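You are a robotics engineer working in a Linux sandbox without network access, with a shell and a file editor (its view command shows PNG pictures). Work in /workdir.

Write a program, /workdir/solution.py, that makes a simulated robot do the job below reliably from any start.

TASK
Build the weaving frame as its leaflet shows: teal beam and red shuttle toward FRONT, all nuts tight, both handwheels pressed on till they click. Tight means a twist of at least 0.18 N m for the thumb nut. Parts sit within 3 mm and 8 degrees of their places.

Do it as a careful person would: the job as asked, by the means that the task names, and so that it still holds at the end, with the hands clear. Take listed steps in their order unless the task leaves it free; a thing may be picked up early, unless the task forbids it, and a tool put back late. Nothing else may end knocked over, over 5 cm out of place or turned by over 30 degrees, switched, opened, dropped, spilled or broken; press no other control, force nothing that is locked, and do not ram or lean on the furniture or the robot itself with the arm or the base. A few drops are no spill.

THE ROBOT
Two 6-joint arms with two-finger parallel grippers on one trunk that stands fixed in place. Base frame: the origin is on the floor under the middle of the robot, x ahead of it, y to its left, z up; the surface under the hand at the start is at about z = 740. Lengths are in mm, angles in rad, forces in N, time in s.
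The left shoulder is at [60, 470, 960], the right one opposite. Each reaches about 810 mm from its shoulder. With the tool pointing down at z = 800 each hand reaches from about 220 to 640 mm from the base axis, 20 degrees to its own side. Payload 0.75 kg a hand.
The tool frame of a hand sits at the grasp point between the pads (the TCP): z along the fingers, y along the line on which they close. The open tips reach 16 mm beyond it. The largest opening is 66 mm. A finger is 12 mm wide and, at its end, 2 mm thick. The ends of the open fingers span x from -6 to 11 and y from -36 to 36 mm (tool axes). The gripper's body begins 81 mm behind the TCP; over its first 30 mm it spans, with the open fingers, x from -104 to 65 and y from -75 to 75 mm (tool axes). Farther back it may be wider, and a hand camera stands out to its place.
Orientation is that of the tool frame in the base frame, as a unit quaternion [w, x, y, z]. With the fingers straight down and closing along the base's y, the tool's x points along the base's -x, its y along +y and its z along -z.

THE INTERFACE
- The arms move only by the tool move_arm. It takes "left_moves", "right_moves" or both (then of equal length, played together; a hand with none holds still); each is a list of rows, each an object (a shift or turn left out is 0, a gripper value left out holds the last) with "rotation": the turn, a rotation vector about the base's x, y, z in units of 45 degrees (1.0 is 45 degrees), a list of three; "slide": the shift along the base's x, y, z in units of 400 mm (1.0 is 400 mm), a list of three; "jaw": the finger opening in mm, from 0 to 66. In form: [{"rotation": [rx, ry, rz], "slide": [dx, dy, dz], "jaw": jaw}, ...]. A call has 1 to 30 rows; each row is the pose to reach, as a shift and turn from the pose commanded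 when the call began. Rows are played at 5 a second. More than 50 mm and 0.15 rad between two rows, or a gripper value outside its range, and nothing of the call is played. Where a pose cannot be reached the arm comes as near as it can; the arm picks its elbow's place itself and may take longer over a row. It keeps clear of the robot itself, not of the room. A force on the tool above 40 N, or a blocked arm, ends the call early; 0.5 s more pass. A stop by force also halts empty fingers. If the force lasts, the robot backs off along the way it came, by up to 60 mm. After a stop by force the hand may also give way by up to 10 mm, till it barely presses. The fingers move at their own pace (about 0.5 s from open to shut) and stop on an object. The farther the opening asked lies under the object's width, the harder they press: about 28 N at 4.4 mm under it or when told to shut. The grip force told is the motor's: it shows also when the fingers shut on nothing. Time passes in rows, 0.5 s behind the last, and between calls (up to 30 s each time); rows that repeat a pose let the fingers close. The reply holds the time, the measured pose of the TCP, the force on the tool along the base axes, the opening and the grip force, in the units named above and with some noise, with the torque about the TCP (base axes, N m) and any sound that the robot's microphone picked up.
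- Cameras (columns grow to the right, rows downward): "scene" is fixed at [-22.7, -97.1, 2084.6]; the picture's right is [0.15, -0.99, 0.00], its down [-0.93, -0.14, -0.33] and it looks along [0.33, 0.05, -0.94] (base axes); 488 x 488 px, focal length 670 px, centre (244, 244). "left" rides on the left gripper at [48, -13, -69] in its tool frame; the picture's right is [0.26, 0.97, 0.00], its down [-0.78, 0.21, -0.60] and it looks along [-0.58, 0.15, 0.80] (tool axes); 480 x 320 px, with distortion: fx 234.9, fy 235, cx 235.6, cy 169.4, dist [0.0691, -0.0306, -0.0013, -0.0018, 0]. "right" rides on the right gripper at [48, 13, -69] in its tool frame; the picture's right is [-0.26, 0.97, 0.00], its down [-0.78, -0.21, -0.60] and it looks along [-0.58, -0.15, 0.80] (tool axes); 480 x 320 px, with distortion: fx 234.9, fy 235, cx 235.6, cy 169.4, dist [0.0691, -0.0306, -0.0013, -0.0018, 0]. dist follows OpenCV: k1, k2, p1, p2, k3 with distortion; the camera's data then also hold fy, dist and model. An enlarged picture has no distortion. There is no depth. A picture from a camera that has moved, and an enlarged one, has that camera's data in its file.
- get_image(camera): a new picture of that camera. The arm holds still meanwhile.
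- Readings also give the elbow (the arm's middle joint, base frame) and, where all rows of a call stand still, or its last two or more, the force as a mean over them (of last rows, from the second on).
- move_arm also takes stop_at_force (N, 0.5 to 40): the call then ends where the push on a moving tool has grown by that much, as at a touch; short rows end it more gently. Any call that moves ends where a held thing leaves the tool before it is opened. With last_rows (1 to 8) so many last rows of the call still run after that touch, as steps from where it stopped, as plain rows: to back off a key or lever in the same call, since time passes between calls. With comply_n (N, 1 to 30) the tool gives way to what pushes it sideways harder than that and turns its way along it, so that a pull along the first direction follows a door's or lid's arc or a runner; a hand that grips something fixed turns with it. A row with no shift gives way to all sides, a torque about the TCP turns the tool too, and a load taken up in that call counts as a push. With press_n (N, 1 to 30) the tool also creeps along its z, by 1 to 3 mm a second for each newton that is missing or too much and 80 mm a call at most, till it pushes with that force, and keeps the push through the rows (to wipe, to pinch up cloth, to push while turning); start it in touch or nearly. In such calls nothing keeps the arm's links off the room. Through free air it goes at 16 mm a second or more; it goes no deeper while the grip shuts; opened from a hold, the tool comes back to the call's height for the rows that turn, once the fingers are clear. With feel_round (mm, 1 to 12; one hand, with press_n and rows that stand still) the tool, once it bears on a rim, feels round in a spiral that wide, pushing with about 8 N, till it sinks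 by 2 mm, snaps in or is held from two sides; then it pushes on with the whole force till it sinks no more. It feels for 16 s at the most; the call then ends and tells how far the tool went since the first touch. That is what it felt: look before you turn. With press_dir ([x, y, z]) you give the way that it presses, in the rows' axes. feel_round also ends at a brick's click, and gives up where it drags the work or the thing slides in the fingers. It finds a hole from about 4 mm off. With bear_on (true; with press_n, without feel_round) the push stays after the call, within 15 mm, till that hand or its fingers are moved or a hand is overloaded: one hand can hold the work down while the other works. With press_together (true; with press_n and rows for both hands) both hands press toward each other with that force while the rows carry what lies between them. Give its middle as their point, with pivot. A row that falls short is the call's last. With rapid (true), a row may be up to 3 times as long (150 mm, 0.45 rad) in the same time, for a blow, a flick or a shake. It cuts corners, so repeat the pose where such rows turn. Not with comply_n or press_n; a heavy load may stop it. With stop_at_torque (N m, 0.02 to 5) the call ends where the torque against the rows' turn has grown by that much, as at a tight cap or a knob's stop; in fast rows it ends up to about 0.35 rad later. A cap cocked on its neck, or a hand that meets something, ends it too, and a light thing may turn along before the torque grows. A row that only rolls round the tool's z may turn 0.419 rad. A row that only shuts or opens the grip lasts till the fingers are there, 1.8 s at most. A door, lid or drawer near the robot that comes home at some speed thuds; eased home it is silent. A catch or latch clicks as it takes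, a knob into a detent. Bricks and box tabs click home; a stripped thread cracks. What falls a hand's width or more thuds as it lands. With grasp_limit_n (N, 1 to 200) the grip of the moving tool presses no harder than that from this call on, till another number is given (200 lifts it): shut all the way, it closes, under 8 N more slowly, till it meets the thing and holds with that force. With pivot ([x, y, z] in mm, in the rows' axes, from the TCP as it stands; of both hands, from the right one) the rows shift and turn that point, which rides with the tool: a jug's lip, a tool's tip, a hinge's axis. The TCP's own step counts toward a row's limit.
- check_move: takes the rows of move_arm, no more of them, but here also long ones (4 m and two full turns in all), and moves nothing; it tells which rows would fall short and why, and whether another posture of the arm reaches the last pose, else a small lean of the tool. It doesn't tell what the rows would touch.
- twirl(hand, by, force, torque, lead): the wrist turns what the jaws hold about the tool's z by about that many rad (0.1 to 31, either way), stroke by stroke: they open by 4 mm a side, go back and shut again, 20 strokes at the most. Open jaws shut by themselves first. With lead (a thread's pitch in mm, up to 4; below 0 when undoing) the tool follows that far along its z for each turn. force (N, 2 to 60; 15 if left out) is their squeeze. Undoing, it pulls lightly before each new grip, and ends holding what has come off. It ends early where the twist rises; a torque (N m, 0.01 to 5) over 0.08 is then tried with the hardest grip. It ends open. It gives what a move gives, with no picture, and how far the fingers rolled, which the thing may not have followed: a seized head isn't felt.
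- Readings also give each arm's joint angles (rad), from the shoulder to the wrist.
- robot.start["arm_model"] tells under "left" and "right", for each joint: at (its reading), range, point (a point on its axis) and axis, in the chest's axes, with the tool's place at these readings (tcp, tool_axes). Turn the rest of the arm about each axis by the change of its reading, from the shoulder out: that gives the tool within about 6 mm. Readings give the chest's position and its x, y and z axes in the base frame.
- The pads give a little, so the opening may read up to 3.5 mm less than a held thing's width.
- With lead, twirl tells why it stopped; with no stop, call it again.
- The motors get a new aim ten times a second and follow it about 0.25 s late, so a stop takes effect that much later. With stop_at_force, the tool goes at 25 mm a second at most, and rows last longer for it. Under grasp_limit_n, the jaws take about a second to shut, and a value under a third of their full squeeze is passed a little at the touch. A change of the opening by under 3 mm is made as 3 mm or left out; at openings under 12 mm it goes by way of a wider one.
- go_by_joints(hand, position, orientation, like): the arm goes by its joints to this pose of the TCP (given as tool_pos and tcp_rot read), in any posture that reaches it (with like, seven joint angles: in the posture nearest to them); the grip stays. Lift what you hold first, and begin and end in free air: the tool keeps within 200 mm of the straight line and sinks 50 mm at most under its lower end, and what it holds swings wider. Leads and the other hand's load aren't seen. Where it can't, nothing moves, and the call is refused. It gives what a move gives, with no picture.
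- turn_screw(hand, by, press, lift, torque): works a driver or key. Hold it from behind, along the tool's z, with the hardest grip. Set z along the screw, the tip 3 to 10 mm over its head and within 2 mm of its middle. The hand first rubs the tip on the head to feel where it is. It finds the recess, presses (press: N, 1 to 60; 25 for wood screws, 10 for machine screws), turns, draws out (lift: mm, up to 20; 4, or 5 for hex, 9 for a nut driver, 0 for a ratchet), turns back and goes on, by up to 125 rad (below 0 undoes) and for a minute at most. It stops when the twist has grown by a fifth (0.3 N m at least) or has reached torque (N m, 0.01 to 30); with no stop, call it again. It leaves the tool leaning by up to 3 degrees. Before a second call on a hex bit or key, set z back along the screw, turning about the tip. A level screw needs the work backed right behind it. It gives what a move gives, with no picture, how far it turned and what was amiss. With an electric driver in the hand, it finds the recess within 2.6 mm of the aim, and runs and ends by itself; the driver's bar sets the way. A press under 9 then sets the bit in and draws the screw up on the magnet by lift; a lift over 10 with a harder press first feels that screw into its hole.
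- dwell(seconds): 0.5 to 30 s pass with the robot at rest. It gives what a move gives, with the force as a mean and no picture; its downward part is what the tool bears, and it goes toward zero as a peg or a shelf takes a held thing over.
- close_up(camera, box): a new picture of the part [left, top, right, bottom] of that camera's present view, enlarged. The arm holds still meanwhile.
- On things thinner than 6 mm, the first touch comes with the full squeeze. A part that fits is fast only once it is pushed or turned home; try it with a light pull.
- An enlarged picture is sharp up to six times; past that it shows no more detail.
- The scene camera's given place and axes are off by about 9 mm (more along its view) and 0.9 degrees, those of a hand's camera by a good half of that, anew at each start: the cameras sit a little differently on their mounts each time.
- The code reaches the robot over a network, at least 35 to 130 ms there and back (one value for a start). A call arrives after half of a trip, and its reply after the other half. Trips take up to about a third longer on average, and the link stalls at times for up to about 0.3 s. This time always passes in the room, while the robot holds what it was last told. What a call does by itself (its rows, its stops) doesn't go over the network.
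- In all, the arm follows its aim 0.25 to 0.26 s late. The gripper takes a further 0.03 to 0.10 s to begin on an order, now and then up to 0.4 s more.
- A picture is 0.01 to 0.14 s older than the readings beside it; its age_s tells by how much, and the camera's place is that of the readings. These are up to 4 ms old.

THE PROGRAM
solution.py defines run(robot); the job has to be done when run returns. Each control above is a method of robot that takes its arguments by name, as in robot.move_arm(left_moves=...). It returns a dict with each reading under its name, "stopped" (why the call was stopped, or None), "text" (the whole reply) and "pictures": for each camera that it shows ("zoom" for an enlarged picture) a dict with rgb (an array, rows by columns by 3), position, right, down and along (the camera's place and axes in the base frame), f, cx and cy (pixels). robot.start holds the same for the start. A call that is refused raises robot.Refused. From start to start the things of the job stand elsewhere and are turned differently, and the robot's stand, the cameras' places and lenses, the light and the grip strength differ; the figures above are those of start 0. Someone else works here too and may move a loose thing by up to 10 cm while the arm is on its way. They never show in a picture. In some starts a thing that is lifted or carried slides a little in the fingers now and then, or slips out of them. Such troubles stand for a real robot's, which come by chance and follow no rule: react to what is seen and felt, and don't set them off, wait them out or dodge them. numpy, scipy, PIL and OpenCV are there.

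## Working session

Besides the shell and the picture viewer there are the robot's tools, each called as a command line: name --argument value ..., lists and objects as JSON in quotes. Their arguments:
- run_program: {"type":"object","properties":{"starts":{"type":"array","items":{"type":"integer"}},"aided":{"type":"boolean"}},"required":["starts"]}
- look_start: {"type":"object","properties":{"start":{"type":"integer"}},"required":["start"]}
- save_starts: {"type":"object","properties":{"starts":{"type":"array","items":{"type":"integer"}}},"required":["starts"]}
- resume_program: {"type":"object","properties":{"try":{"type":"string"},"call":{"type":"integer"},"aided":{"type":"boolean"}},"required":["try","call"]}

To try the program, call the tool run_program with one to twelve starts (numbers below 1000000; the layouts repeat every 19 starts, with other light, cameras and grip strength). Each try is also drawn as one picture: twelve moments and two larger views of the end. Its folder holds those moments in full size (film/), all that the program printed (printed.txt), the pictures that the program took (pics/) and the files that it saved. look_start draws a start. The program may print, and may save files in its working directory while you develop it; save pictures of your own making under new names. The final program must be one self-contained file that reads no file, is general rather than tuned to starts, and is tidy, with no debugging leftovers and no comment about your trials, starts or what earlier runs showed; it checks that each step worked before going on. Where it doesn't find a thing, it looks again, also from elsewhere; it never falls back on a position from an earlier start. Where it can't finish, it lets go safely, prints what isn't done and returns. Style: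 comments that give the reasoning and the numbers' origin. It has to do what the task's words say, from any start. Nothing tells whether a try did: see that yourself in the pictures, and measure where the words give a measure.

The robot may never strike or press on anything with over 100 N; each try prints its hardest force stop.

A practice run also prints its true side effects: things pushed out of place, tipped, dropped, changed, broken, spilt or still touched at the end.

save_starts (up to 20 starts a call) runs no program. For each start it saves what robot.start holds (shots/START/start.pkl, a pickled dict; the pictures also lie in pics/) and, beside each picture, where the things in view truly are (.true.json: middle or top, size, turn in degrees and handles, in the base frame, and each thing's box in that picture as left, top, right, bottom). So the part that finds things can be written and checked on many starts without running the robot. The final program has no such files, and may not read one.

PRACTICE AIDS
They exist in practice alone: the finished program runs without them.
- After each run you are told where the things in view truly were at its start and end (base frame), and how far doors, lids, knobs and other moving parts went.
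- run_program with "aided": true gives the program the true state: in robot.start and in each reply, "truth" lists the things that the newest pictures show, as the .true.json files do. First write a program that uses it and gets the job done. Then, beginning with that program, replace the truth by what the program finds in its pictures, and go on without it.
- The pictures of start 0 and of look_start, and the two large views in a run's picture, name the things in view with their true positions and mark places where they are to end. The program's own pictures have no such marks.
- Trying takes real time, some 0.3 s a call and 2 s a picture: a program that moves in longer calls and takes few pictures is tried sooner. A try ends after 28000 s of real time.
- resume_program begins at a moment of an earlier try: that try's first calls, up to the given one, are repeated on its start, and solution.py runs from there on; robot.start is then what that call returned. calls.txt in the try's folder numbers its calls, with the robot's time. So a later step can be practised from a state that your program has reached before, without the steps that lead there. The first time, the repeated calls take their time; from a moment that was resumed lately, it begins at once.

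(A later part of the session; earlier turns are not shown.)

run_program --starts '[63,65,68,69,71,73,74,61,62,66,67,75]'

```text
start 63: the program ran to its end; ended at 2175 s after 1418 calls; force stops 0; side effects: none; picture: runs/057_start63/film.png
truly, at the start (base frame, mm): frame base middle [515.0, -80.0, 790.0], turned -90.0 degrees; frame side middle [505.0, 43.0, 771.0], turned -85.0 degrees; frame side middle [520.0, 137.0, 771.0], turned -89.0 degrees; teal cloth beam middle [507.0, -332.0, 771.0], turned 0.0 degrees; cream warp beam middle [573.0, -332.0, 771.0], turned 0.0 degrees; bearing cap middle [358.0, 299.0, 747.0], turned 88.0 degrees; bearing cap middle [504.0, 223.0, 756.0], turned -86.0 degrees; bearing cap middle [490.0, 306.0, 750.0], turned 115.0 degrees; bearing cap middle [611.0, 227.0, 760.0], turned 0.0 degrees; heddle middle [628.0, -325.0, 796.0], turned -90.0 degrees; shed stick middle [452.0, -325.0, 773.0], turned -90.0 degrees; red stick shuttle middle [405.0, -325.0, 773.0], turned -90.0 degrees; handwheel middle [346.0, -230.0, 772.0], turned -161.0 degrees; handwheel middle [346.0, -300.0, 772.0], turned -161.0 degrees; thumb nut middle [364.0, 197.0, 757.0], turned -124.0 degrees; thumb nut middle [355.0, 128.0, 757.0], turned -90.0 degrees
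truly, at the end (base frame, mm): frame base middle [375.0, -23.0, 790.0], turned 178.0 degrees; frame side middle [305.0, -20.0, 787.0], turned 178.0 degrees; frame side middle [445.0, -25.0, 787.0], turned 178.0 degrees; teal cloth beam middle [371.0, 44.0, 796.0], turned -90.0 degrees; cream warp beam middle [367.0, -88.0, 796.0], turned -91.0 degrees; bearing cap middle [309.0, 60.0, 813.0], turned -3.0 degrees; bearing cap middle [447.0, 55.0, 813.0], turned -4.0 degrees; bearing cap middle [303.0, -100.0, 813.0], turned 178.0 degrees; bearing cap middle [443.0, -105.0, 813.0], turned 178.0 degrees; heddle middle [375.0, -22.0, 816.0], turned 178.0 degrees; shed stick middle [374.0, -52.0, 806.0], turned 178.0 degrees; red stick shuttle middle [376.0, 7.0, 806.0], turned 178.0 degrees; handwheel middle [284.0, -85.0, 796.0], turned -92.0 degrees; handwheel middle [287.0, 47.0, 796.0], turned -92.0 degrees; thumb nut middle [449.0, 69.0, 830.0], turned 75.0 degrees; thumb nut middle [309.0, 74.0, 830.0], turned 173.0 degrees
Trouble: a nut is not on its stud.
The weaving frame is built.

start 65: the program ran to its end; ended at 1631 s after 1120 calls; force stops 0; side effects: none; picture: runs/057_start65/film.png
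truly, at the start (base frame, mm): frame base middle [415.0, 20.0, 790.0], turned -90.0 degrees; frame side middle [420.0, 175.0, 771.0], turned -91.0 degrees; frame side middle [420.0, 237.0, 771.0], turned -89.0 degrees; teal cloth beam middle [407.0, -232.0, 771.0], turned 0.0 degrees; cream warp beam middle [473.0, -232.0, 771.0], turned 0.0 degrees; bearing cap middle [320.0, 298.0, 760.0], turned -103.0 degrees; bearing cap middle [505.0, 404.0, 750.0], turned 76.0 degrees; bearing cap middle [397.0, 361.0, 760.0], turned 168.0 degrees; bearing cap middle [523.0, 290.0, 759.0], turned -51.0 degrees; heddle middle [528.0, -225.0, 796.0], turned -90.0 degrees; shed stick middle [352.0, -225.0, 773.0], turned -90.0 degrees; red stick shuttle middle [305.0, -225.0, 773.0], turned -90.0 degrees; handwheel middle [246.0, -130.0, 772.0], turned -161.0 degrees; handwheel middle [246.0, -200.0, 772.0], turned -161.0 degrees; thumb nut middle [255.0, 290.0, 757.0], turned -90.0 degrees; thumb nut middle [255.0, 228.0, 757.0], turned -90.0 degrees
truly, at the end (base frame, mm): frame base middle [319.0, 31.0, 790.0], turned -105.0 degrees; frame side middle [337.0, 98.0, 787.0], turned -105.0 degrees; frame side middle [301.0, -36.0, 787.0], turned 75.0 degrees; teal cloth beam middle [254.0, 43.0, 796.0], turned -14.0 degrees; cream warp beam middle [382.0, 9.0, 796.0], turned -13.0 degrees; bearing cap middle [224.0, -16.0, 813.0], turned 77.0 degrees; bearing cap middle [379.0, -57.0, 813.0], turned -104.0 degrees; bearing cap middle [414.0, 78.0, 813.0], turned -105.0 degrees; bearing cap middle [260.0, 119.0, 813.0], turned 76.0 degrees; heddle middle [320.0, 31.0, 816.0], turned -105.0 degrees; shed stick middle [348.0, 24.0, 806.0], turned 75.0 degrees; red stick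 shuttle middle [291.0, 39.0, 806.0], turned -105.0 degrees; handwheel middle [360.0, -72.0, 796.0], turned 165.0 degrees; handwheel middle [233.0, -38.0, 796.0], turned 165.0 degrees; thumb nut middle [209.0, -12.0, 830.0], turned -86.0 degrees; thumb nut middle [428.0, 75.0, 830.0], turned 24.0 degrees
The weaving frame is built.

start 68: the program crashed; ended at 2682 s after 1967 calls; force stops 0; side effects: sl cap2 is still touched; picture: runs/057_start68/film.png
truly, at the start (base frame, mm): frame base middle [515.0, -30.0, 790.0], turned -90.0 degrees; frame side middle [520.0, 125.0, 771.0], turned -91.0 degrees; frame side middle [520.0, 187.0, 771.0], turned -89.0 degrees; teal cloth beam middle [507.0, -282.0, 771.0], turned 0.0 degrees; cream warp beam middle [573.0, -282.0, 771.0], turned 0.0 degrees; bearing cap middle [352.0, 298.0, 756.0], turned -8.0 degrees; bearing cap middle [574.0, 360.0, 747.0], turned 66.0 degrees; bearing cap middle [437.0, 269.0, 760.0], turned -178.0 degrees; bearing cap middle [637.0, 263.0, 759.0], turned -175.0 degrees; heddle middle [628.0, -275.0, 796.0], turned -90.0 degrees; shed stick middle [452.0, -275.0, 773.0], turned -90.0 degrees; red stick shuttle middle [405.0, -275.0, 773.0], turned -90.0 degrees; handwheel middle [346.0, -180.0, 772.0], turned -161.0 degrees; handwheel middle [346.0, -250.0, 772.0], turned -161.0 degrees; thumb nut middle [355.0, 240.0, 757.0], turned -90.0 degrees; thumb nut middle [355.0, 178.0, 757.0], turned -90.0 degrees
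truly, at the end (base frame, mm): frame base middle [386.0, 62.0, 790.0], turned 8.0 degrees; frame side middle [318.0, 51.0, 787.0], turned 8.0 degrees; frame side middle [454.0, 73.0, 787.0], turned -172.0 degrees; teal cloth beam middle [402.0, -2.0, 796.0], turned 98.0 degrees; cream warp beam middle [383.0, 128.0, 796.0], turned 99.0 degrees; bearing cap middle [352.0, 299.0, 756.0], turned -8.0 degrees; bearing cap middle [574.0, 360.0, 747.0], turned 66.0 degrees; bearing cap middle [441.0, 153.0, 845.0], turned 2.0 degrees; bearing cap middle [637.0, 266.0, 759.0], turned -174.0 degrees; heddle middle [627.0, -275.0, 796.0], turned -90.0 degrees; shed stick middle [451.0, -275.0, 773.0], turned -90.0 degrees; red stick shuttle middle [404.0, -275.0, 773.0], turned -90.0 degrees; handwheel middle [345.0, -180.0, 772.0], turned -161.0 degrees; handwheel middle [345.0, -250.0, 772.0], turned -161.0 degrees; thumb nut middle [354.0, 240.0, 757.0], turned -90.0 degrees; thumb nut middle [351.0, 186.0, 757.0], turned -100.0 degrees
Trouble: the cap does not go in.
Trouble: the cap does not go in.
Trouble: the cap does not go in.
Trouble: the cap does not go in.
Trouble: the cap does not go in.
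Traceback (most recent call last):
  File "solution.py", line 3213, in run
    finished = job.build()
  File "solution.py", line 3181, in build
    self.advance()
    ~~~~~~~~~~~~^^
  File "solution.py", line 3089, in advance
    return self.carry_out(move) if move else self.make_way()
           ~~~~~~~~~~~~~~^^^^^^
  File "solution.py", line 3026, in carry_out
    self.fit_in(move)
    ~~~~~~~~~~~^^^^^^
  File "solution.py", line 3033, in fit_in
    opening, witness = self.insert(move)
                       ~~~~~~~~~~~^^^^^^
  File "solution.py", line 2424, in insert
    self.hover(arm, goal, height)
    ~~~~~~~~~~^^^^^^^^^^^^^^^^^^^
  File "solution.py", line 2356, in hover
    arm.line(shift(z=5) @ tool, tool, pace=12)
    ~~~~~~~~^^^^^^^^^^^^^^^^^^^^^^^^^^^^^^^^^^
  File "solution.py", line 1441, in line
    return self.follow(self.paced(self.straight(*poses), pace))
           ~~~~~~~~~~~^^^^^^^^^^^^^^^^^^^^^^^^^^^^^^^^^^^^^^^^^
  File "solution.py", line 1402, in follow
    reply = self.play(aims, jaw)
  File "solution.py", line 1373, in play
    reply = self.note(self.robot.move_arm(**rows, **options))
                      ~~~~~~~~~~~~~~~~~~~^^^^^^^^^^^^^^^^^^^
  File "solution.py", line 3234, in f
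    if _tm.time()-_T0>_LOG.get('limit',7000): log('OUT OF TIME'); raise RuntimeError('dev time limit')
                                                                  ^^^^^^^^^^^^^^^^^^^^^^^^^^^^^^^^^^^^
RuntimeError: dev time limit

start 69: the program ran to its end; ended at 1939 s after 1272 calls; force stops 0; side effects: none; picture: runs/057_start69/film.png
truly, at the start (base frame, mm): frame base middle [465.0, 20.0, 790.0], turned -90.0 degrees; frame side middle [470.0, 175.0, 771.0], turned -91.0 degrees; frame side middle [470.0, 237.0, 771.0], turned -89.0 degrees; teal cloth beam middle [457.0, -232.0, 771.0], turned 0.0 degrees; cream warp beam middle [523.0, -232.0, 771.0], turned 0.0 degrees; bearing cap middle [362.0, 351.0, 759.0], turned 171.0 degrees; bearing cap middle [495.0, 406.0, 750.0], turned -82.0 degrees; bearing cap middle [473.0, 320.0, 756.0], turned -104.0 degrees; bearing cap middle [581.0, 352.0, 760.0], turned 156.0 degrees; heddle middle [578.0, -225.0, 796.0], turned -90.0 degrees; shed stick middle [402.0, -225.0, 773.0], turned -90.0 degrees; red stick shuttle middle [355.0, -225.0, 773.0], turned -90.0 degrees; handwheel middle [296.0, -130.0, 772.0], turned -161.0 degrees; handwheel middle [296.0, -200.0, 772.0], turned -161.0 degrees; thumb nut middle [306.0, 309.0, 757.0], turned -116.0 degrees; thumb nut middle [305.0, 228.0, 757.0], turned -90.0 degrees
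truly, at the end (base frame, mm): frame base middle [362.0, 27.0, 790.0], turned -92.0 degrees; frame side middle [365.0, 96.0, 787.0], turned 88.0 degrees; frame side middle [360.0, -43.0, 787.0], turned -93.0 degrees; teal cloth beam middle [297.0, 23.0, 796.0], turned -1.0 degrees; cream warp beam middle [428.0, 18.0, 796.0], turned 0.0 degrees; bearing cap middle [280.0, -40.0, 819.0], turned -92.0 degrees; bearing cap middle [440.0, -47.0, 813.0], turned -93.0 degrees; bearing cap middle [445.0, 93.0, 813.0], turned -91.0 degrees; bearing cap middle [286.0, 99.0, 813.0], turned 88.0 degrees; heddle middle [362.0, 26.0, 816.0], turned -92.0 degrees; shed stick middle [392.0, 25.0, 806.0], turned -92.0 degrees; red stick shuttle middle [333.0, 28.0, 806.0], turned 88.0 degrees; handwheel middle [425.0, -66.0, 796.0], turned 178.0 degrees; handwheel middle [294.0, -60.0, 796.0], turned 178.0 degrees; thumb nut middle [270.0, 100.0, 830.0], turned 34.0 degrees; thumb nut middle [265.0, -40.0, 830.0], turned 111.0 degrees
Trouble: the cap has turned too far in the fingers.
Trouble: the nut is not where it was.
Trouble: the cap is not where it was.
Trouble: the cap lies otherwise than planned for.
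Trouble: the cap does not show in the hand.
Trouble: the cap does not show in the hand.
Trouble: the cap does not show in the hand.
Trouble: the cap does not show in the hand.
Trouble: the cap does not show in the hand.
Trouble: a nut is not on its stud.
The weaving frame is built.

start 71: the program crashed; ended at 5153 s after 1089 calls; force stops 0; side effects: none; picture: runs/057_start71/film.png
truly, at the start (base frame, mm): frame base middle [465.0, 20.0, 790.0], turned -90.0 degrees; frame side middle [470.0, 175.0, 771.0], turned -91.0 degrees; frame side middle [470.0, 237.0, 771.0], turned -89.0 degrees; teal cloth beam middle [457.0, -232.0, 771.0], turned 0.0 degrees; cream warp beam middle [523.0, -232.0, 771.0], turned 0.0 degrees; bearing cap middle [417.0, 401.0, 747.0], turned 90.0 degrees; bearing cap middle [543.0, 399.0, 747.0], turned -109.0 degrees; bearing cap middle [345.0, 380.0, 752.0], turned -159.0 degrees; bearing cap middle [610.0, 310.0, 751.0], turned 170.0 degrees; heddle middle [578.0, -225.0, 796.0], turned -90.0 degrees; shed stick middle [402.0, -225.0, 773.0], turned -90.0 degrees; red stick shuttle middle [355.0, -225.0, 773.0], turned -90.0 degrees; handwheel middle [296.0, -130.0, 772.0], turned -161.0 degrees; handwheel middle [296.0, -200.0, 772.0], turned -161.0 degrees; thumb nut middle [305.0, 290.0, 757.0], turned -90.0 degrees; thumb nut middle [305.0, 228.0, 757.0], turned -90.0 degrees
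truly, at the end (base frame, mm): frame base middle [465.0, 20.0, 790.0], turned -90.0 degrees; frame side middle [470.0, 175.0, 771.0], turned -91.0 degrees; frame side middle [470.0, 237.0, 771.0], turned -89.0 degrees; teal cloth beam middle [457.0, -232.0, 771.0], turned 0.0 degrees; cream warp beam middle [523.0, -232.0, 771.0], turned 0.0 degrees; bearing cap middle [417.0, 401.0, 747.0], turned 90.0 degrees; bearing cap middle [543.0, 399.0, 747.0], turned -109.0 degrees; bearing cap middle [345.0, 380.0, 752.0], turned -159.0 degrees; bearing cap middle [610.0, 310.0, 751.0], turned 170.0 degrees; heddle middle [578.0, -225.0, 796.0], turned -90.0 degrees; shed stick middle [402.0, -225.0, 773.0], turned -90.0 degrees; red stick shuttle middle [355.0, -225.0, 773.0], turned -90.0 degrees; handwheel middle [296.0, -130.0, 772.0], turned -161.0 degrees; handwheel middle [296.0, -200.0, 772.0], turned -161.0 degrees; thumb nut middle [305.0, 290.0, 757.0], turned -90.0 degrees; thumb nut middle [305.0, 228.0, 757.0], turned -90.0 degrees
Trouble: not to be found: base, teal beam, cream beam, heddle, shuttle, shed stick, wheel.
Trouble: not to be found: base, teal beam, cream beam, heddle, shuttle.
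Trouble: not to be found: base, teal beam, cream beam, heddle, shuttle.
Trouble: not to be found: base, teal beam, cream beam, heddle, shuttle.
Trouble: not to be found: base, teal beam, cream beam, heddle, shuttle.
Trouble: not to be found: base, teal beam, cream beam, heddle, shuttle.
Trouble: not to be found: base, teal beam, cream beam, heddle, shuttle.
Trouble: not to be found: base, teal beam, cream beam, heddle, shuttle.
Trouble: not to be found: base, teal beam, cream beam, heddle, shuttle.
Trouble: not to be found: base, teal beam, cream beam, heddle, shuttle.
Trouble: not to be found: base, teal beam, cream beam, heddle, shuttle.
Trouble: not to be found: base, teal beam, cream beam, heddle, shuttle.
Traceback (most recent call last):
  File "solution.py", line 3213, in run
    finished = job.build()
  File "solution.py", line 3173, in build
    self.survey()
    ~~~~~~~~~~~^^
  File "solution.py", line 1746, in survey
    self.find_all(self.parts, [view for arm in self.arms for view in self.calibrate(arm)])
                                                                     ~~~~~~~~~~~~~~^^^^^
  File "solution.py", line 1683, in calibrate
    views = [self.view_of(arm, (x, side * y, 0), 250, side * heading, (ahead, side * aside))
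             ~~~~~~~~~~~~^^^^^^^^^^^^^^^^^^^^^^^^^^^^^^^^^^^^^^^^^^^^^^^^^^^^^^^^^^^^^^^^^^^
  File "solution.py", line 1661, in view_of
    return arm.look()
           ~~~~~~~~^^
  File "solution.py", line 1523, in look
    picture = self.shoot() if picture is None else picture
              ~~~~~~~~~~^^
  File "solution.py", line 1518, in shoot
    return self.listen(self.robot.close_up(camera=self.name, box=list(box)))["pictures"]["zoom"]
                       ~~~~~~~~~~~~~~~~~~~^^^^^^^^^^^^^^^^^^^^^^^^^^^^^^^^^
  File "solution.py", line 3234, in f
    if _tm.time()-_T0>_LOG.get('limit',7000): log('OUT OF TIME'); raise RuntimeError('dev time limit')
                                                                  ^^^^^^^^^^^^^^^^^^^^^^^^^^^^^^^^^^^^
RuntimeError: dev time limit

start 73: the program ran to its end; ended at 2445 s after 1363 calls; force stops 0; side effects: none; picture: runs/057_start73/film.png
truly, at the start (base frame, mm): frame base middle [465.0, 20.0, 790.0], turned -90.0 degrees; frame side middle [470.0, 175.0, 771.0], turned -91.0 degrees; frame side middle [470.0, 237.0, 771.0], turned -89.0 degrees; teal cloth beam middle [457.0, -232.0, 771.0], turned 0.0 degrees; cream warp beam middle [523.0, -232.0, 771.0], turned 0.0 degrees; bearing cap middle [556.0, 391.0, 747.0], turned -89.0 degrees; bearing cap middle [399.0, 408.0, 750.0], turned 82.0 degrees; bearing cap middle [523.0, 313.0, 759.0], turned 97.0 degrees; bearing cap middle [607.0, 316.0, 754.0], turned -106.0 degrees; heddle middle [578.0, -225.0, 796.0], turned -90.0 degrees; shed stick middle [402.0, -225.0, 773.0], turned -90.0 degrees; red stick shuttle middle [355.0, -225.0, 773.0], turned -90.0 degrees; handwheel middle [296.0, -130.0, 772.0], turned -161.0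 degrees; handwheel middle [296.0, -200.0, 772.0], turned -161.0 degrees; thumb nut middle [305.0, 290.0, 757.0], turned -90.0 degrees; thumb nut middle [305.0, 228.0, 757.0], turned -90.0 degrees
truly, at the end (base frame, mm): frame base middle [360.0, 33.0, 790.0], turned -87.0 degrees; frame side middle [356.0, 102.0, 787.0], turned 93.0 degrees; frame side middle [363.0, -36.0, 787.0], turned -87.0 degrees; teal cloth beam middle [294.0, 23.0, 796.0], turned 4.0 degrees; cream warp beam middle [425.0, 31.0, 796.0], turned 4.0 degrees; bearing cap middle [283.0, -41.0, 813.0], turned 93.0 degrees; bearing cap middle [443.0, -32.0, 813.0], turned -87.0 degrees; bearing cap middle [276.0, 98.0, 813.0], turned 93.0 degrees; bearing cap middle [435.0, 107.0, 813.0], turned -87.0 degrees; heddle middle [360.0, 33.0, 816.0], turned -87.0 degrees; shed stick middle [389.0, 35.0, 806.0], turned -87.0 degrees; red stick shuttle middle [330.0, 31.0, 806.0], turned 93.0 degrees; handwheel middle [430.0, -53.0, 796.0], turned 3.0 degrees; handwheel middle [298.0, -60.0, 796.0], turned 3.0 degrees; thumb nut middle [268.0, -42.0, 830.0], turned 106.0 degrees; thumb nut middle [458.0, -32.0, 830.0], turned -143.0 degrees
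Trouble: not to be found: cap.
Trouble: the cap is not where it was.
Trouble: the cap is not where it was.
Trouble: no free way for the right arm.
Trouble: the cap is not where it was.
Trouble: the nut does not show in the hand.
The weaving frame is built.

start 74: the program ran to its end; ended at 2207 s after 1413 calls; force stops 0; side effects: none; picture: runs/057_start74/film.png
truly, at the start (base frame, mm): frame base middle [415.0, -80.0, 790.0], turned -90.0 degrees; frame side middle [420.0, 75.0, 771.0], turned -91.0 degrees; frame side middle [420.0, 137.0, 771.0], turned -89.0 degrees; teal cloth beam middle [407.0, -332.0, 771.0], turned 0.0 degrees; cream warp beam middle [473.0, -332.0, 771.0], turned 0.0 degrees; bearing cap middle [435.0, 208.0, 760.0], turned -144.0 degrees; bearing cap middle [351.0, 309.0, 750.0], turned 99.0 degrees; bearing cap middle [454.0, 290.0, 751.0], turned 155.0 degrees; bearing cap middle [573.0, 267.0, 749.0], turned 17.0 degrees; heddle middle [528.0, -325.0, 796.0], turned -90.0 degrees; shed stick middle [352.0, -325.0, 773.0], turned -90.0 degrees; red stick shuttle middle [305.0, -325.0, 773.0], turned -90.0 degrees; handwheel middle [246.0, -230.0, 772.0], turned -161.0 degrees; handwheel middle [246.0, -300.0, 772.0], turned -161.0 degrees; thumb nut middle [255.0, 190.0, 757.0], turned -90.0 degrees; thumb nut middle [255.0, 128.0, 757.0], turned -90.0 degrees
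truly, at the end (base frame, mm): frame base middle [350.0, -19.0, 790.0], turned -84.0 degrees; frame side middle [342.0, 51.0, 787.0], turned -84.0 degrees; frame side middle [356.0, -89.0, 787.0], turned -84.0 degrees; teal cloth beam middle [284.0, -33.0, 796.0], turned 7.0 degrees; cream warp beam middle [415.0, -18.0, 796.0], turned 7.0 degrees; bearing cap middle [277.0, -98.0, 819.0], turned -85.0 degrees; bearing cap middle [436.0, -79.0, 813.0], turned -85.0 degrees; bearing cap middle [422.0, 59.0, 813.0], turned -84.0 degrees; bearing cap middle [262.0, 41.0, 813.0], turned 94.0 degrees; heddle middle [348.0, -18.0, 816.0], turned 96.0 degrees; shed stick middle [352.0, -326.0, 773.0], turned -90.0 degrees; red stick shuttle middle [320.0, -23.0, 806.0], turned 96.0 degrees; handwheel middle [424.0, -101.0, 796.0], turned 6.0 degrees; handwheel middle [293.0, -116.0, 796.0], turned 6.0 degrees; thumb nut middle [248.0, 41.0, 830.0], turned -32.0 degrees; thumb nut middle [437.0, 61.0, 830.0], turned -111.0 degrees
Trouble: the side does not show in the hand.
Trouble: the cap is not where it was.
Trouble: a nut is not on its stud.
Trouble: the shed stick has turned too far in the fingers.
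Trouble: the fingers shut to 0.0 mm on the shed stick.
Trouble: the fingers shut to 0.0 mm on the shed stick.
Trouble: the fingers shut to 0.0 mm on the shed stick.
Trouble: the fingers shut to 0.0 mm on the shed stick.
Trouble: the fingers shut to 0.0 mm on the shed stick.
Trouble: the fingers shut to 0.0 mm on the shed stick.
Trouble: the fingers shut to 0.0 mm on the shed stick.
Trouble: the fingers shut to 0.0 mm on the shed stick.
Trouble: the fingers shut to 0.0 mm on the shed stick.
Trouble: the fingers shut to 0.0 mm on the shed stick.
Trouble: the fingers shut to 0.0 mm on the shed stick.
Not done: shed stick.

start 61: the program ran to its end; ended at 1799 s after 1143 calls; force stops 0; side effects: none; picture: runs/057_start61/film.png
truly, at the start (base frame, mm): frame base middle [415.0, -80.0, 790.0], turned -90.0 degrees; frame side middle [500.0, 177.0, 771.0], turned -87.0 degrees; frame side middle [420.0, 137.0, 771.0], turned -89.0 degrees; teal cloth beam middle [407.0, -332.0, 771.0], turned 0.0 degrees; cream warp beam middle [473.0, -332.0, 771.0], turned 0.0 degrees; bearing cap middle [260.0, 315.0, 750.0], turned 141.0 degrees; bearing cap middle [351.0, 215.0, 756.0], turned -88.0 degrees; bearing cap middle [376.0, 276.0, 754.0], turned 174.0 degrees; bearing cap middle [542.0, 263.0, 757.0], turned 25.0 degrees; heddle middle [528.0, -325.0, 796.0], turned -90.0 degrees; shed stick middle [352.0, -325.0, 773.0], turned -90.0 degrees; red stick shuttle middle [305.0, -325.0, 773.0], turned -90.0 degrees; handwheel middle [246.0, -230.0, 772.0], turned -161.0 degrees; handwheel middle [246.0, -300.0, 772.0], turned -161.0 degrees; thumb nut middle [274.0, 201.0, 757.0], turned 126.0 degrees; thumb nut middle [255.0, 128.0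, 757.0], turned -90.0 degrees
truly, at the end (base frame, mm): frame base middle [330.0, -53.0, 790.0], turned -82.0 degrees; frame side middle [320.0, 17.0, 787.0], turned -82.0 degrees; frame side middle [340.0, -121.0, 787.0], turned 98.0 degrees; teal cloth beam middle [266.0, -68.0, 796.0], turned 10.0 degrees; cream warp beam middle [396.0, -48.0, 796.0], turned 12.0 degrees; bearing cap middle [419.0, -110.0, 813.0], turned -81.0 degrees; bearing cap middle [241.0, 4.0, 813.0], turned 98.0 degrees; bearing cap middle [399.0, 28.0, 813.0], turned -82.0 degrees; bearing cap middle [261.0, -133.0, 813.0], turned 99.0 degrees; heddle middle [330.0, -53.0, 816.0], turned -82.0 degrees; shed stick middle [360.0, -48.0, 806.0], turned -82.0 degrees; red stick shuttle middle [301.0, -57.0, 806.0], turned -82.0 degrees; handwheel middle [278.0, -151.0, 796.0], turned -172.0 degrees; handwheel middle [408.0, -131.0, 796.0], turned 8.0 degrees; thumb nut middle [226.0, 3.0, 830.0], turned 156.0 degrees; thumb nut middle [414.0, 30.0, 830.0], turned -17.0 degrees
Trouble: the nut is not where it was.
The weaving frame is built.

start 62: the program ran to its end; ended at 338 s after 229 calls; force stops 0; side effects: none; picture: runs/057_start62/film.png
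truly, at the start (base frame, mm): frame base middle [515.0, 20.0, 790.0], turned -90.0 degrees; frame side middle [520.0, 175.0, 771.0], turned -91.0 degrees; frame side middle [520.0, 237.0, 771.0], turned -89.0 degrees; teal cloth beam middle [507.0, -232.0, 771.0], turned 0.0 degrees; cream warp beam middle [573.0, -232.0, 771.0], turned 0.0 degrees; bearing cap middle [379.0, 399.0, 752.0], turned -1.0 degrees; bearing cap middle [480.0, 372.0, 759.0], turned 132.0 degrees; bearing cap middle [604.0, 390.0, 750.0], turned -94.0 degrees; bearing cap middle [676.0, 301.0, 750.0], turned 11.0 degrees; heddle middle [628.0, -225.0, 796.0], turned -90.0 degrees; shed stick middle [452.0, -225.0, 773.0], turned -90.0 degrees; red stick shuttle middle [405.0, -225.0, 773.0], turned -90.0 degrees; handwheel middle [346.0, -130.0, 772.0], turned -161.0 degrees; handwheel middle [346.0, -200.0, 772.0], turned -161.0 degrees; thumb nut middle [355.0, 290.0, 757.0], turned -90.0 degrees; thumb nut middle [355.0, 240.0, 757.0], turned -135.0 degrees
truly, at the end (base frame, mm): frame base middle [515.0, 20.0, 790.0], turned -90.0 degrees; frame side middle [520.0, 175.0, 771.0], turned -91.0 degrees; frame side middle [520.0, 237.0, 771.0], turned -89.0 degrees; teal cloth beam middle [507.0, -232.0, 771.0], turned 0.0 degrees; cream warp beam middle [573.0, -232.0, 771.0], turned 0.0 degrees; bearing cap middle [379.0, 399.0, 752.0], turned -1.0 degrees; bearing cap middle [480.0, 372.0, 759.0], turned 132.0 degrees; bearing cap middle [604.0, 390.0, 750.0], turned -94.0 degrees; bearing cap middle [676.0, 301.0, 750.0], turned 11.0 degrees; heddle middle [628.0, -225.0, 796.0], turned -90.0 degrees; shed stick middle [452.0, -225.0, 773.0], turned -90.0 degrees; red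 stick shuttle middle [405.0, -225.0, 773.0], turned -90.0 degrees; handwheel middle [346.0, -130.0, 772.0], turned -161.0 degrees; handwheel middle [346.0, -200.0, 772.0], turned -161.0 degrees; thumb nut middle [355.0, 290.0, 757.0], turned -90.0 degrees; thumb nut middle [355.0, 240.0, 757.0], turned -135.0 degrees
Trouble: the left hand's camera does not make out the mat's grid.
Trouble: the left hand's camera does not make out the mat's grid.
Trouble: the left hand's camera does not make out the mat's grid.
Trouble: the left hand's camera does not make out the mat's grid.
Trouble: the left hand's camera does not make out the mat's grid.
Trouble: the left hand's camera does not make out the mat's grid.
Trouble: the left hand's camera does not make out the mat's grid.
Trouble: the left hand's camera does not make out the mat's grid.
Trouble: the left hand's camera does not make out the mat's grid.
Trouble: the left hand's camera does not make out the mat's grid.
Trouble: the left hand's camera does not make out the mat's grid.
Trouble: the left hand's camera does not make out the mat's grid.
Trouble: the left hand's camera does not make out the mat's grid.
Trouble: the left hand's camera does not make out the mat's grid.
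Trouble: the left hand's camera does not make out the mat's grid.
Not done: side, side, teal beam, cream beam, cap, cap, cap, cap, nut, nut, nut, nut, wheel, wheel, heddle, shuttle, shed stick.

start 66: the program crashed; ended at 2918 s after 1916 calls; force stops 0; side effects: sl stick is still touched; picture: runs/057_start66/film.png
truly, at the start (base frame, mm): frame base middle [500.0, 31.0, 790.0], turned 180.0 degrees; frame side middle [470.0, 185.0, 771.0], turned -92.0 degrees; frame side middle [471.0, 247.0, 771.0], turned -90.0 degrees; teal cloth beam middle [452.0, -222.0, 771.0], turned 0.0 degrees; cream warp beam middle [518.0, -222.0, 771.0], turned 0.0 degrees; bearing cap middle [379.0, 313.0, 760.0], turned -175.0 degrees; bearing cap middle [438.0, 409.0, 747.0], turned -89.0 degrees; bearing cap middle [458.0, 337.0, 760.0], turned -4.0 degrees; bearing cap middle [590.0, 327.0, 759.0], turned 114.0 degrees; heddle middle [573.0, -217.0, 796.0], turned -91.0 degrees; shed stick middle [397.0, -214.0, 773.0], turned -91.0 degrees; red stick shuttle middle [350.0, -214.0, 773.0], turned -91.0 degrees; handwheel middle [292.0, -118.0, 772.0], turned -162.0 degrees; handwheel middle [291.0, -188.0, 772.0], turned -162.0 degrees; thumb nut middle [325.0, 290.0, 757.0], turned 90.0 degrees; thumb nut middle [306.0, 240.0, 757.0], turned -91.0 degrees
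truly, at the end (base frame, mm): frame base middle [360.0, 52.0, 790.0], turned -148.0 degrees; frame side middle [301.0, 14.0, 787.0], turned -147.0 degrees; frame side middle [419.0, 88.0, 788.0], turned -148.0 degrees; teal cloth beam middle [319.0, 103.0, 796.0], turned 122.0 degrees; cream warp beam middle [389.0, -8.0, 796.0], turned 122.0 degrees; bearing cap middle [259.0, 81.0, 812.0], turned 33.0 degrees; bearing cap middle [461.0, 21.0, 813.0], turned -147.0 degrees; bearing cap middle [375.0, 156.0, 813.0], turned 31.0 degrees; bearing cap middle [344.0, -54.0, 813.0], turned -147.0 degrees; heddle middle [360.0, 51.0, 816.0], turned -148.0 degrees; shed stick middle [369.0, 20.0, 817.0], turned -148.0 degrees; red stick shuttle middle [349.0, -213.0, 773.0], turned -91.0 degrees; handwheel middle [249.0, 58.0, 795.0], turned 122.0 degrees; thumb nut middle [352.0, -66.0, 830.0], turned 176.0 degrees; thumb nut middle [368.0, 169.0, 830.0], turned 77.0 degrees; thumb nut middle [250.0, 94.0, 830.0], turned -63.0 degrees
Trouble: the nut is not where it was set down.
Trouble: the shed stick does not go in.
Trouble: the shed stick does not go in.
Traceback (most recent call last):
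  File "solution.py", line 3213, in run
    finished = job.build()
  File "solution.py", line 3181, in build
    self.advance()
    ~~~~~~~~~~~~^^
  File "solution.py", line 3089, in advance
    return self.carry_out(move) if move else self.make_way()
           ~~~~~~~~~~~~~~^^^^^^
  File "solution.py", line 3026, in carry_out
    self.fit_in(move)
    ~~~~~~~~~~~^^^^^^
  File "solution.py", line 3033, in fit_in
    opening, witness = self.insert(move)
                       ~~~~~~~~~~~^^^^^^
  File "solution.py", line 2431, in insert
    stalled = not self.sink(arm, goal, depth)
                  ~~~~~~~~~^^^^^^^^^^^^^^^^^^
  File "solution.py", line 2374, in sink
    height = self.lower(arm, self.guided(part, goal), np.zeros(3), depth, 2.0)
  File "solution.py", line 2266, in lower
    arm.steer(shift(z=off[2] - step) @ goal @ inverse(arm.load.T), at)
    ~~~~~~~~~^^^^^^^^^^^^^^^^^^^^^^^^^^^^^^^^^^^^^^^^^^^^^^^^^^^^^^^^^
  File "solution.py", line 1488, in steer
    return self.jog(change)
           ~~~~~~~~^^^^^^^^
  File "solution.py", line 1445, in jog
    return self.play(np.linspace(self.aim, self.aim + change, rows + 1)[1:])
           ~~~~~~~~~^^^^^^^^^^^^^^^^^^^^^^^^^^^^^^^^^^^^^^^^^^^^^^^^^^^^^^^^
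  File "solution.py", line 1373, in play
    reply = self.note(self.robot.move_arm(**rows, **options))
                      ~~~~~~~~~~~~~~~~~~~^^^^^^^^^^^^^^^^^^^
  File "solution.py", line 3234, in f
    if _tm.time()-_T0>_LOG.get('limit',7000): log('OUT OF TIME'); raise RuntimeError('dev time limit')
                                                                  ^^^^^^^^^^^^^^^^^^^^^^^^^^^^^^^^^^^^
RuntimeError: dev time limit

start 67: the program crashed; ended at 3280 s after 2923 calls; force stops 0; side effects: sl nut2 is still touched; picture: runs/057_start67/film.png
truly, at the start (base frame, mm): frame base middle [465.0, -80.0, 790.0], turned -90.0 degrees; frame side middle [454.0, 68.0, 771.0], turned 97.0 degrees; frame side middle [470.0, 137.0, 771.0], turned -89.0 degrees; teal cloth beam middle [457.0, -332.0, 771.0], turned 0.0 degrees; cream warp beam middle [523.0, -332.0, 771.0], turned 0.0 degrees; bearing cap middle [487.0, 315.0, 749.0], turned -94.0 degrees; bearing cap middle [340.0, 273.0, 756.0], turned -81.0 degrees; bearing cap middle [528.0, 212.0, 759.0], turned 138.0 degrees; bearing cap middle [601.0, 196.0, 755.0], turned 106.0 degrees; heddle middle [578.0, -325.0, 796.0], turned -90.0 degrees; shed stick middle [402.0, -325.0, 773.0], turned -90.0 degrees; red stick shuttle middle [355.0, -325.0, 773.0], turned -90.0 degrees; handwheel middle [296.0, -230.0, 772.0], turned -161.0 degrees; handwheel middle [296.0, -300.0, 772.0], turned -161.0 degrees; thumb nut middle [309.0, 171.0, 757.0], turned -61.0 degrees; thumb nut middle [305.0, 128.0, 757.0], turned -90.0 degrees
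truly, at the end (base frame, mm): frame base middle [368.0, -85.0, 790.0], turned 175.0 degrees; frame side middle [438.0, -91.0, 787.0], turned -4.0 degrees; frame side middle [299.0, -79.0, 787.0], turned 175.0 degrees; teal cloth beam middle [367.0, -18.0, 796.0], turned -95.0 degrees; cream warp beam middle [357.0, -150.0, 796.0], turned -97.0 degrees; bearing cap middle [293.0, -159.0, 813.0], turned 174.0 degrees; bearing cap middle [444.0, -11.0, 813.0], turned -6.0 degrees; bearing cap middle [431.0, -170.0, 813.0], turned 175.0 degrees; bearing cap middle [305.0, 1.0, 813.0], turned -5.0 degrees; heddle middle [578.0, -325.0, 796.0], turned -90.0 degrees; shed stick middle [402.0, -325.0, 773.0], turned -90.0 degrees; red stick shuttle middle [355.0, -325.0, 773.0], turned -90.0 degrees; handwheel middle [296.0, -230.0, 773.0], turned 32.0 degrees; handwheel middle [296.0, -300.0, 773.0], turned 32.0 degrees; thumb nut middle [446.0, 4.0, 830.0], turned -81.0 degrees; thumb nut middle [306.0, 16.0, 830.0], turned 78.0 degrees
Trouble: the side lies otherwise than planned for.
Trouble: a nut does not come tight.
Trouble: a nut does not come tight.
Trouble: a nut does not come tight.
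Trouble: a nut does not come tight.
Trouble: a nut does not come tight.
Trouble: a nut does not come tight.
Trouble: a nut does not come tight.
Trouble: a nut does not come tight.
Trouble: a nut does not come tight.
Trouble: a nut does not come tight.
Trouble: a nut does not come tight.
Trouble: a nut does not come tight.
Trouble: a nut does not come tight.
Traceback (most recent call last):
  File "solution.py", line 3213, in run
    finished = job.build()
  File "solution.py", line 3181, in build
    self.advance()
    ~~~~~~~~~~~~^^
  File "solution.py", line 3086, in advance
    return self.tighten(seat)
           ~~~~~~~~~~~~^^^^^^
  File "solution.py", line 2569, in tighten
    arm.grip(40)
    ~~~~~~~~^^^^
  File "solution.py", line 1514, in grip
    return self.play([self.aim], jaw=opening)
           ~~~~~~~~~^^^^^^^^^^^^^^^^^^^^^^^^^
  File "solution.py", line 1373, in play
    reply = self.note(self.robot.move_arm(**rows, **options))
                      ~~~~~~~~~~~~~~~~~~~^^^^^^^^^^^^^^^^^^^
  File "solution.py", line 3234, in f
    if _tm.time()-_T0>_LOG.get('limit',7000): log('OUT OF TIME'); raise RuntimeError('dev time limit')
                                                                  ^^^^^^^^^^^^^^^^^^^^^^^^^^^^^^^^^^^^
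RuntimeError: dev time limit

start 75: the program ran to its end; ended at 1654 s after 1120 calls; force stops 0; side effects: none; picture: runs/057_start75/film.png
truly, at the start (base frame, mm): frame base middle [415.0, -130.0, 790.0], turned -90.0 degrees; frame side middle [420.0, 25.0, 771.0], turned -91.0 degrees; frame side middle [420.0, 87.0, 771.0], turned -89.0 degrees; teal cloth beam middle [407.0, -382.0, 771.0], turned 0.0 degrees; cream warp beam middle [473.0, -382.0, 771.0], turned 0.0 degrees; bearing cap middle [343.0, 173.0, 760.0], turned -175.0 degrees; bearing cap middle [266.0, 244.0, 751.0], turned -142.0 degrees; bearing cap middle [385.0, 226.0, 754.0], turned 171.0 degrees; bearing cap middle [511.0, 177.0, 760.0], turned 0.0 degrees; heddle middle [528.0, -375.0, 796.0], turned -90.0 degrees; shed stick middle [352.0, -375.0, 773.0], turned -90.0 degrees; red stick shuttle middle [305.0, -375.0, 773.0], turned -90.0 degrees; handwheel middle [246.0, -280.0, 772.0], turned -161.0 degrees; handwheel middle [246.0, -350.0, 772.0], turned -161.0 degrees; thumb nut middle [271.0, 121.0, 757.0], turned -159.0 degrees; thumb nut middle [255.0, 78.0, 757.0], turned -90.0 degrees
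truly, at the end (base frame, mm): frame base middle [338.0, -70.0, 790.0], turned -71.0 degrees; frame side middle [361.0, -136.0, 787.0], turned -71.0 degrees; frame side middle [314.0, -4.0, 787.0], turned -70.0 degrees; teal cloth beam middle [277.0, -98.0, 796.0], turned 21.0 degrees; cream warp beam middle [402.0, -53.0, 796.0], turned 21.0 degrees; bearing cap middle [238.0, -31.0, 813.0], turned 111.0 degrees; bearing cap middle [286.0, -162.0, 813.0], turned 109.0 degrees; bearing cap middle [436.0, -109.0, 813.0], turned -69.0 degrees; bearing cap middle [389.0, 22.0, 813.0], turned -71.0 degrees; heddle middle [338.0, -71.0, 816.0], turned -70.0 degrees; shed stick middle [366.0, -59.0, 806.0], turned -70.0 degrees; red stick shuttle middle [309.0, -81.0, 806.0], turned 110.0 degrees; handwheel middle [306.0, -176.0, 796.0], turned -160.0 degrees; handwheel middle [430.0, -132.0, 796.0], turned 20.0 degrees; thumb nut middle [404.0, 28.0, 830.0], turned -93.0 degrees; thumb nut middle [225.0, -35.0, 830.0], turned -78.0 degrees
Trouble: the fingers shut to 60.8 mm on the cap.
The weaving frame is built.
```

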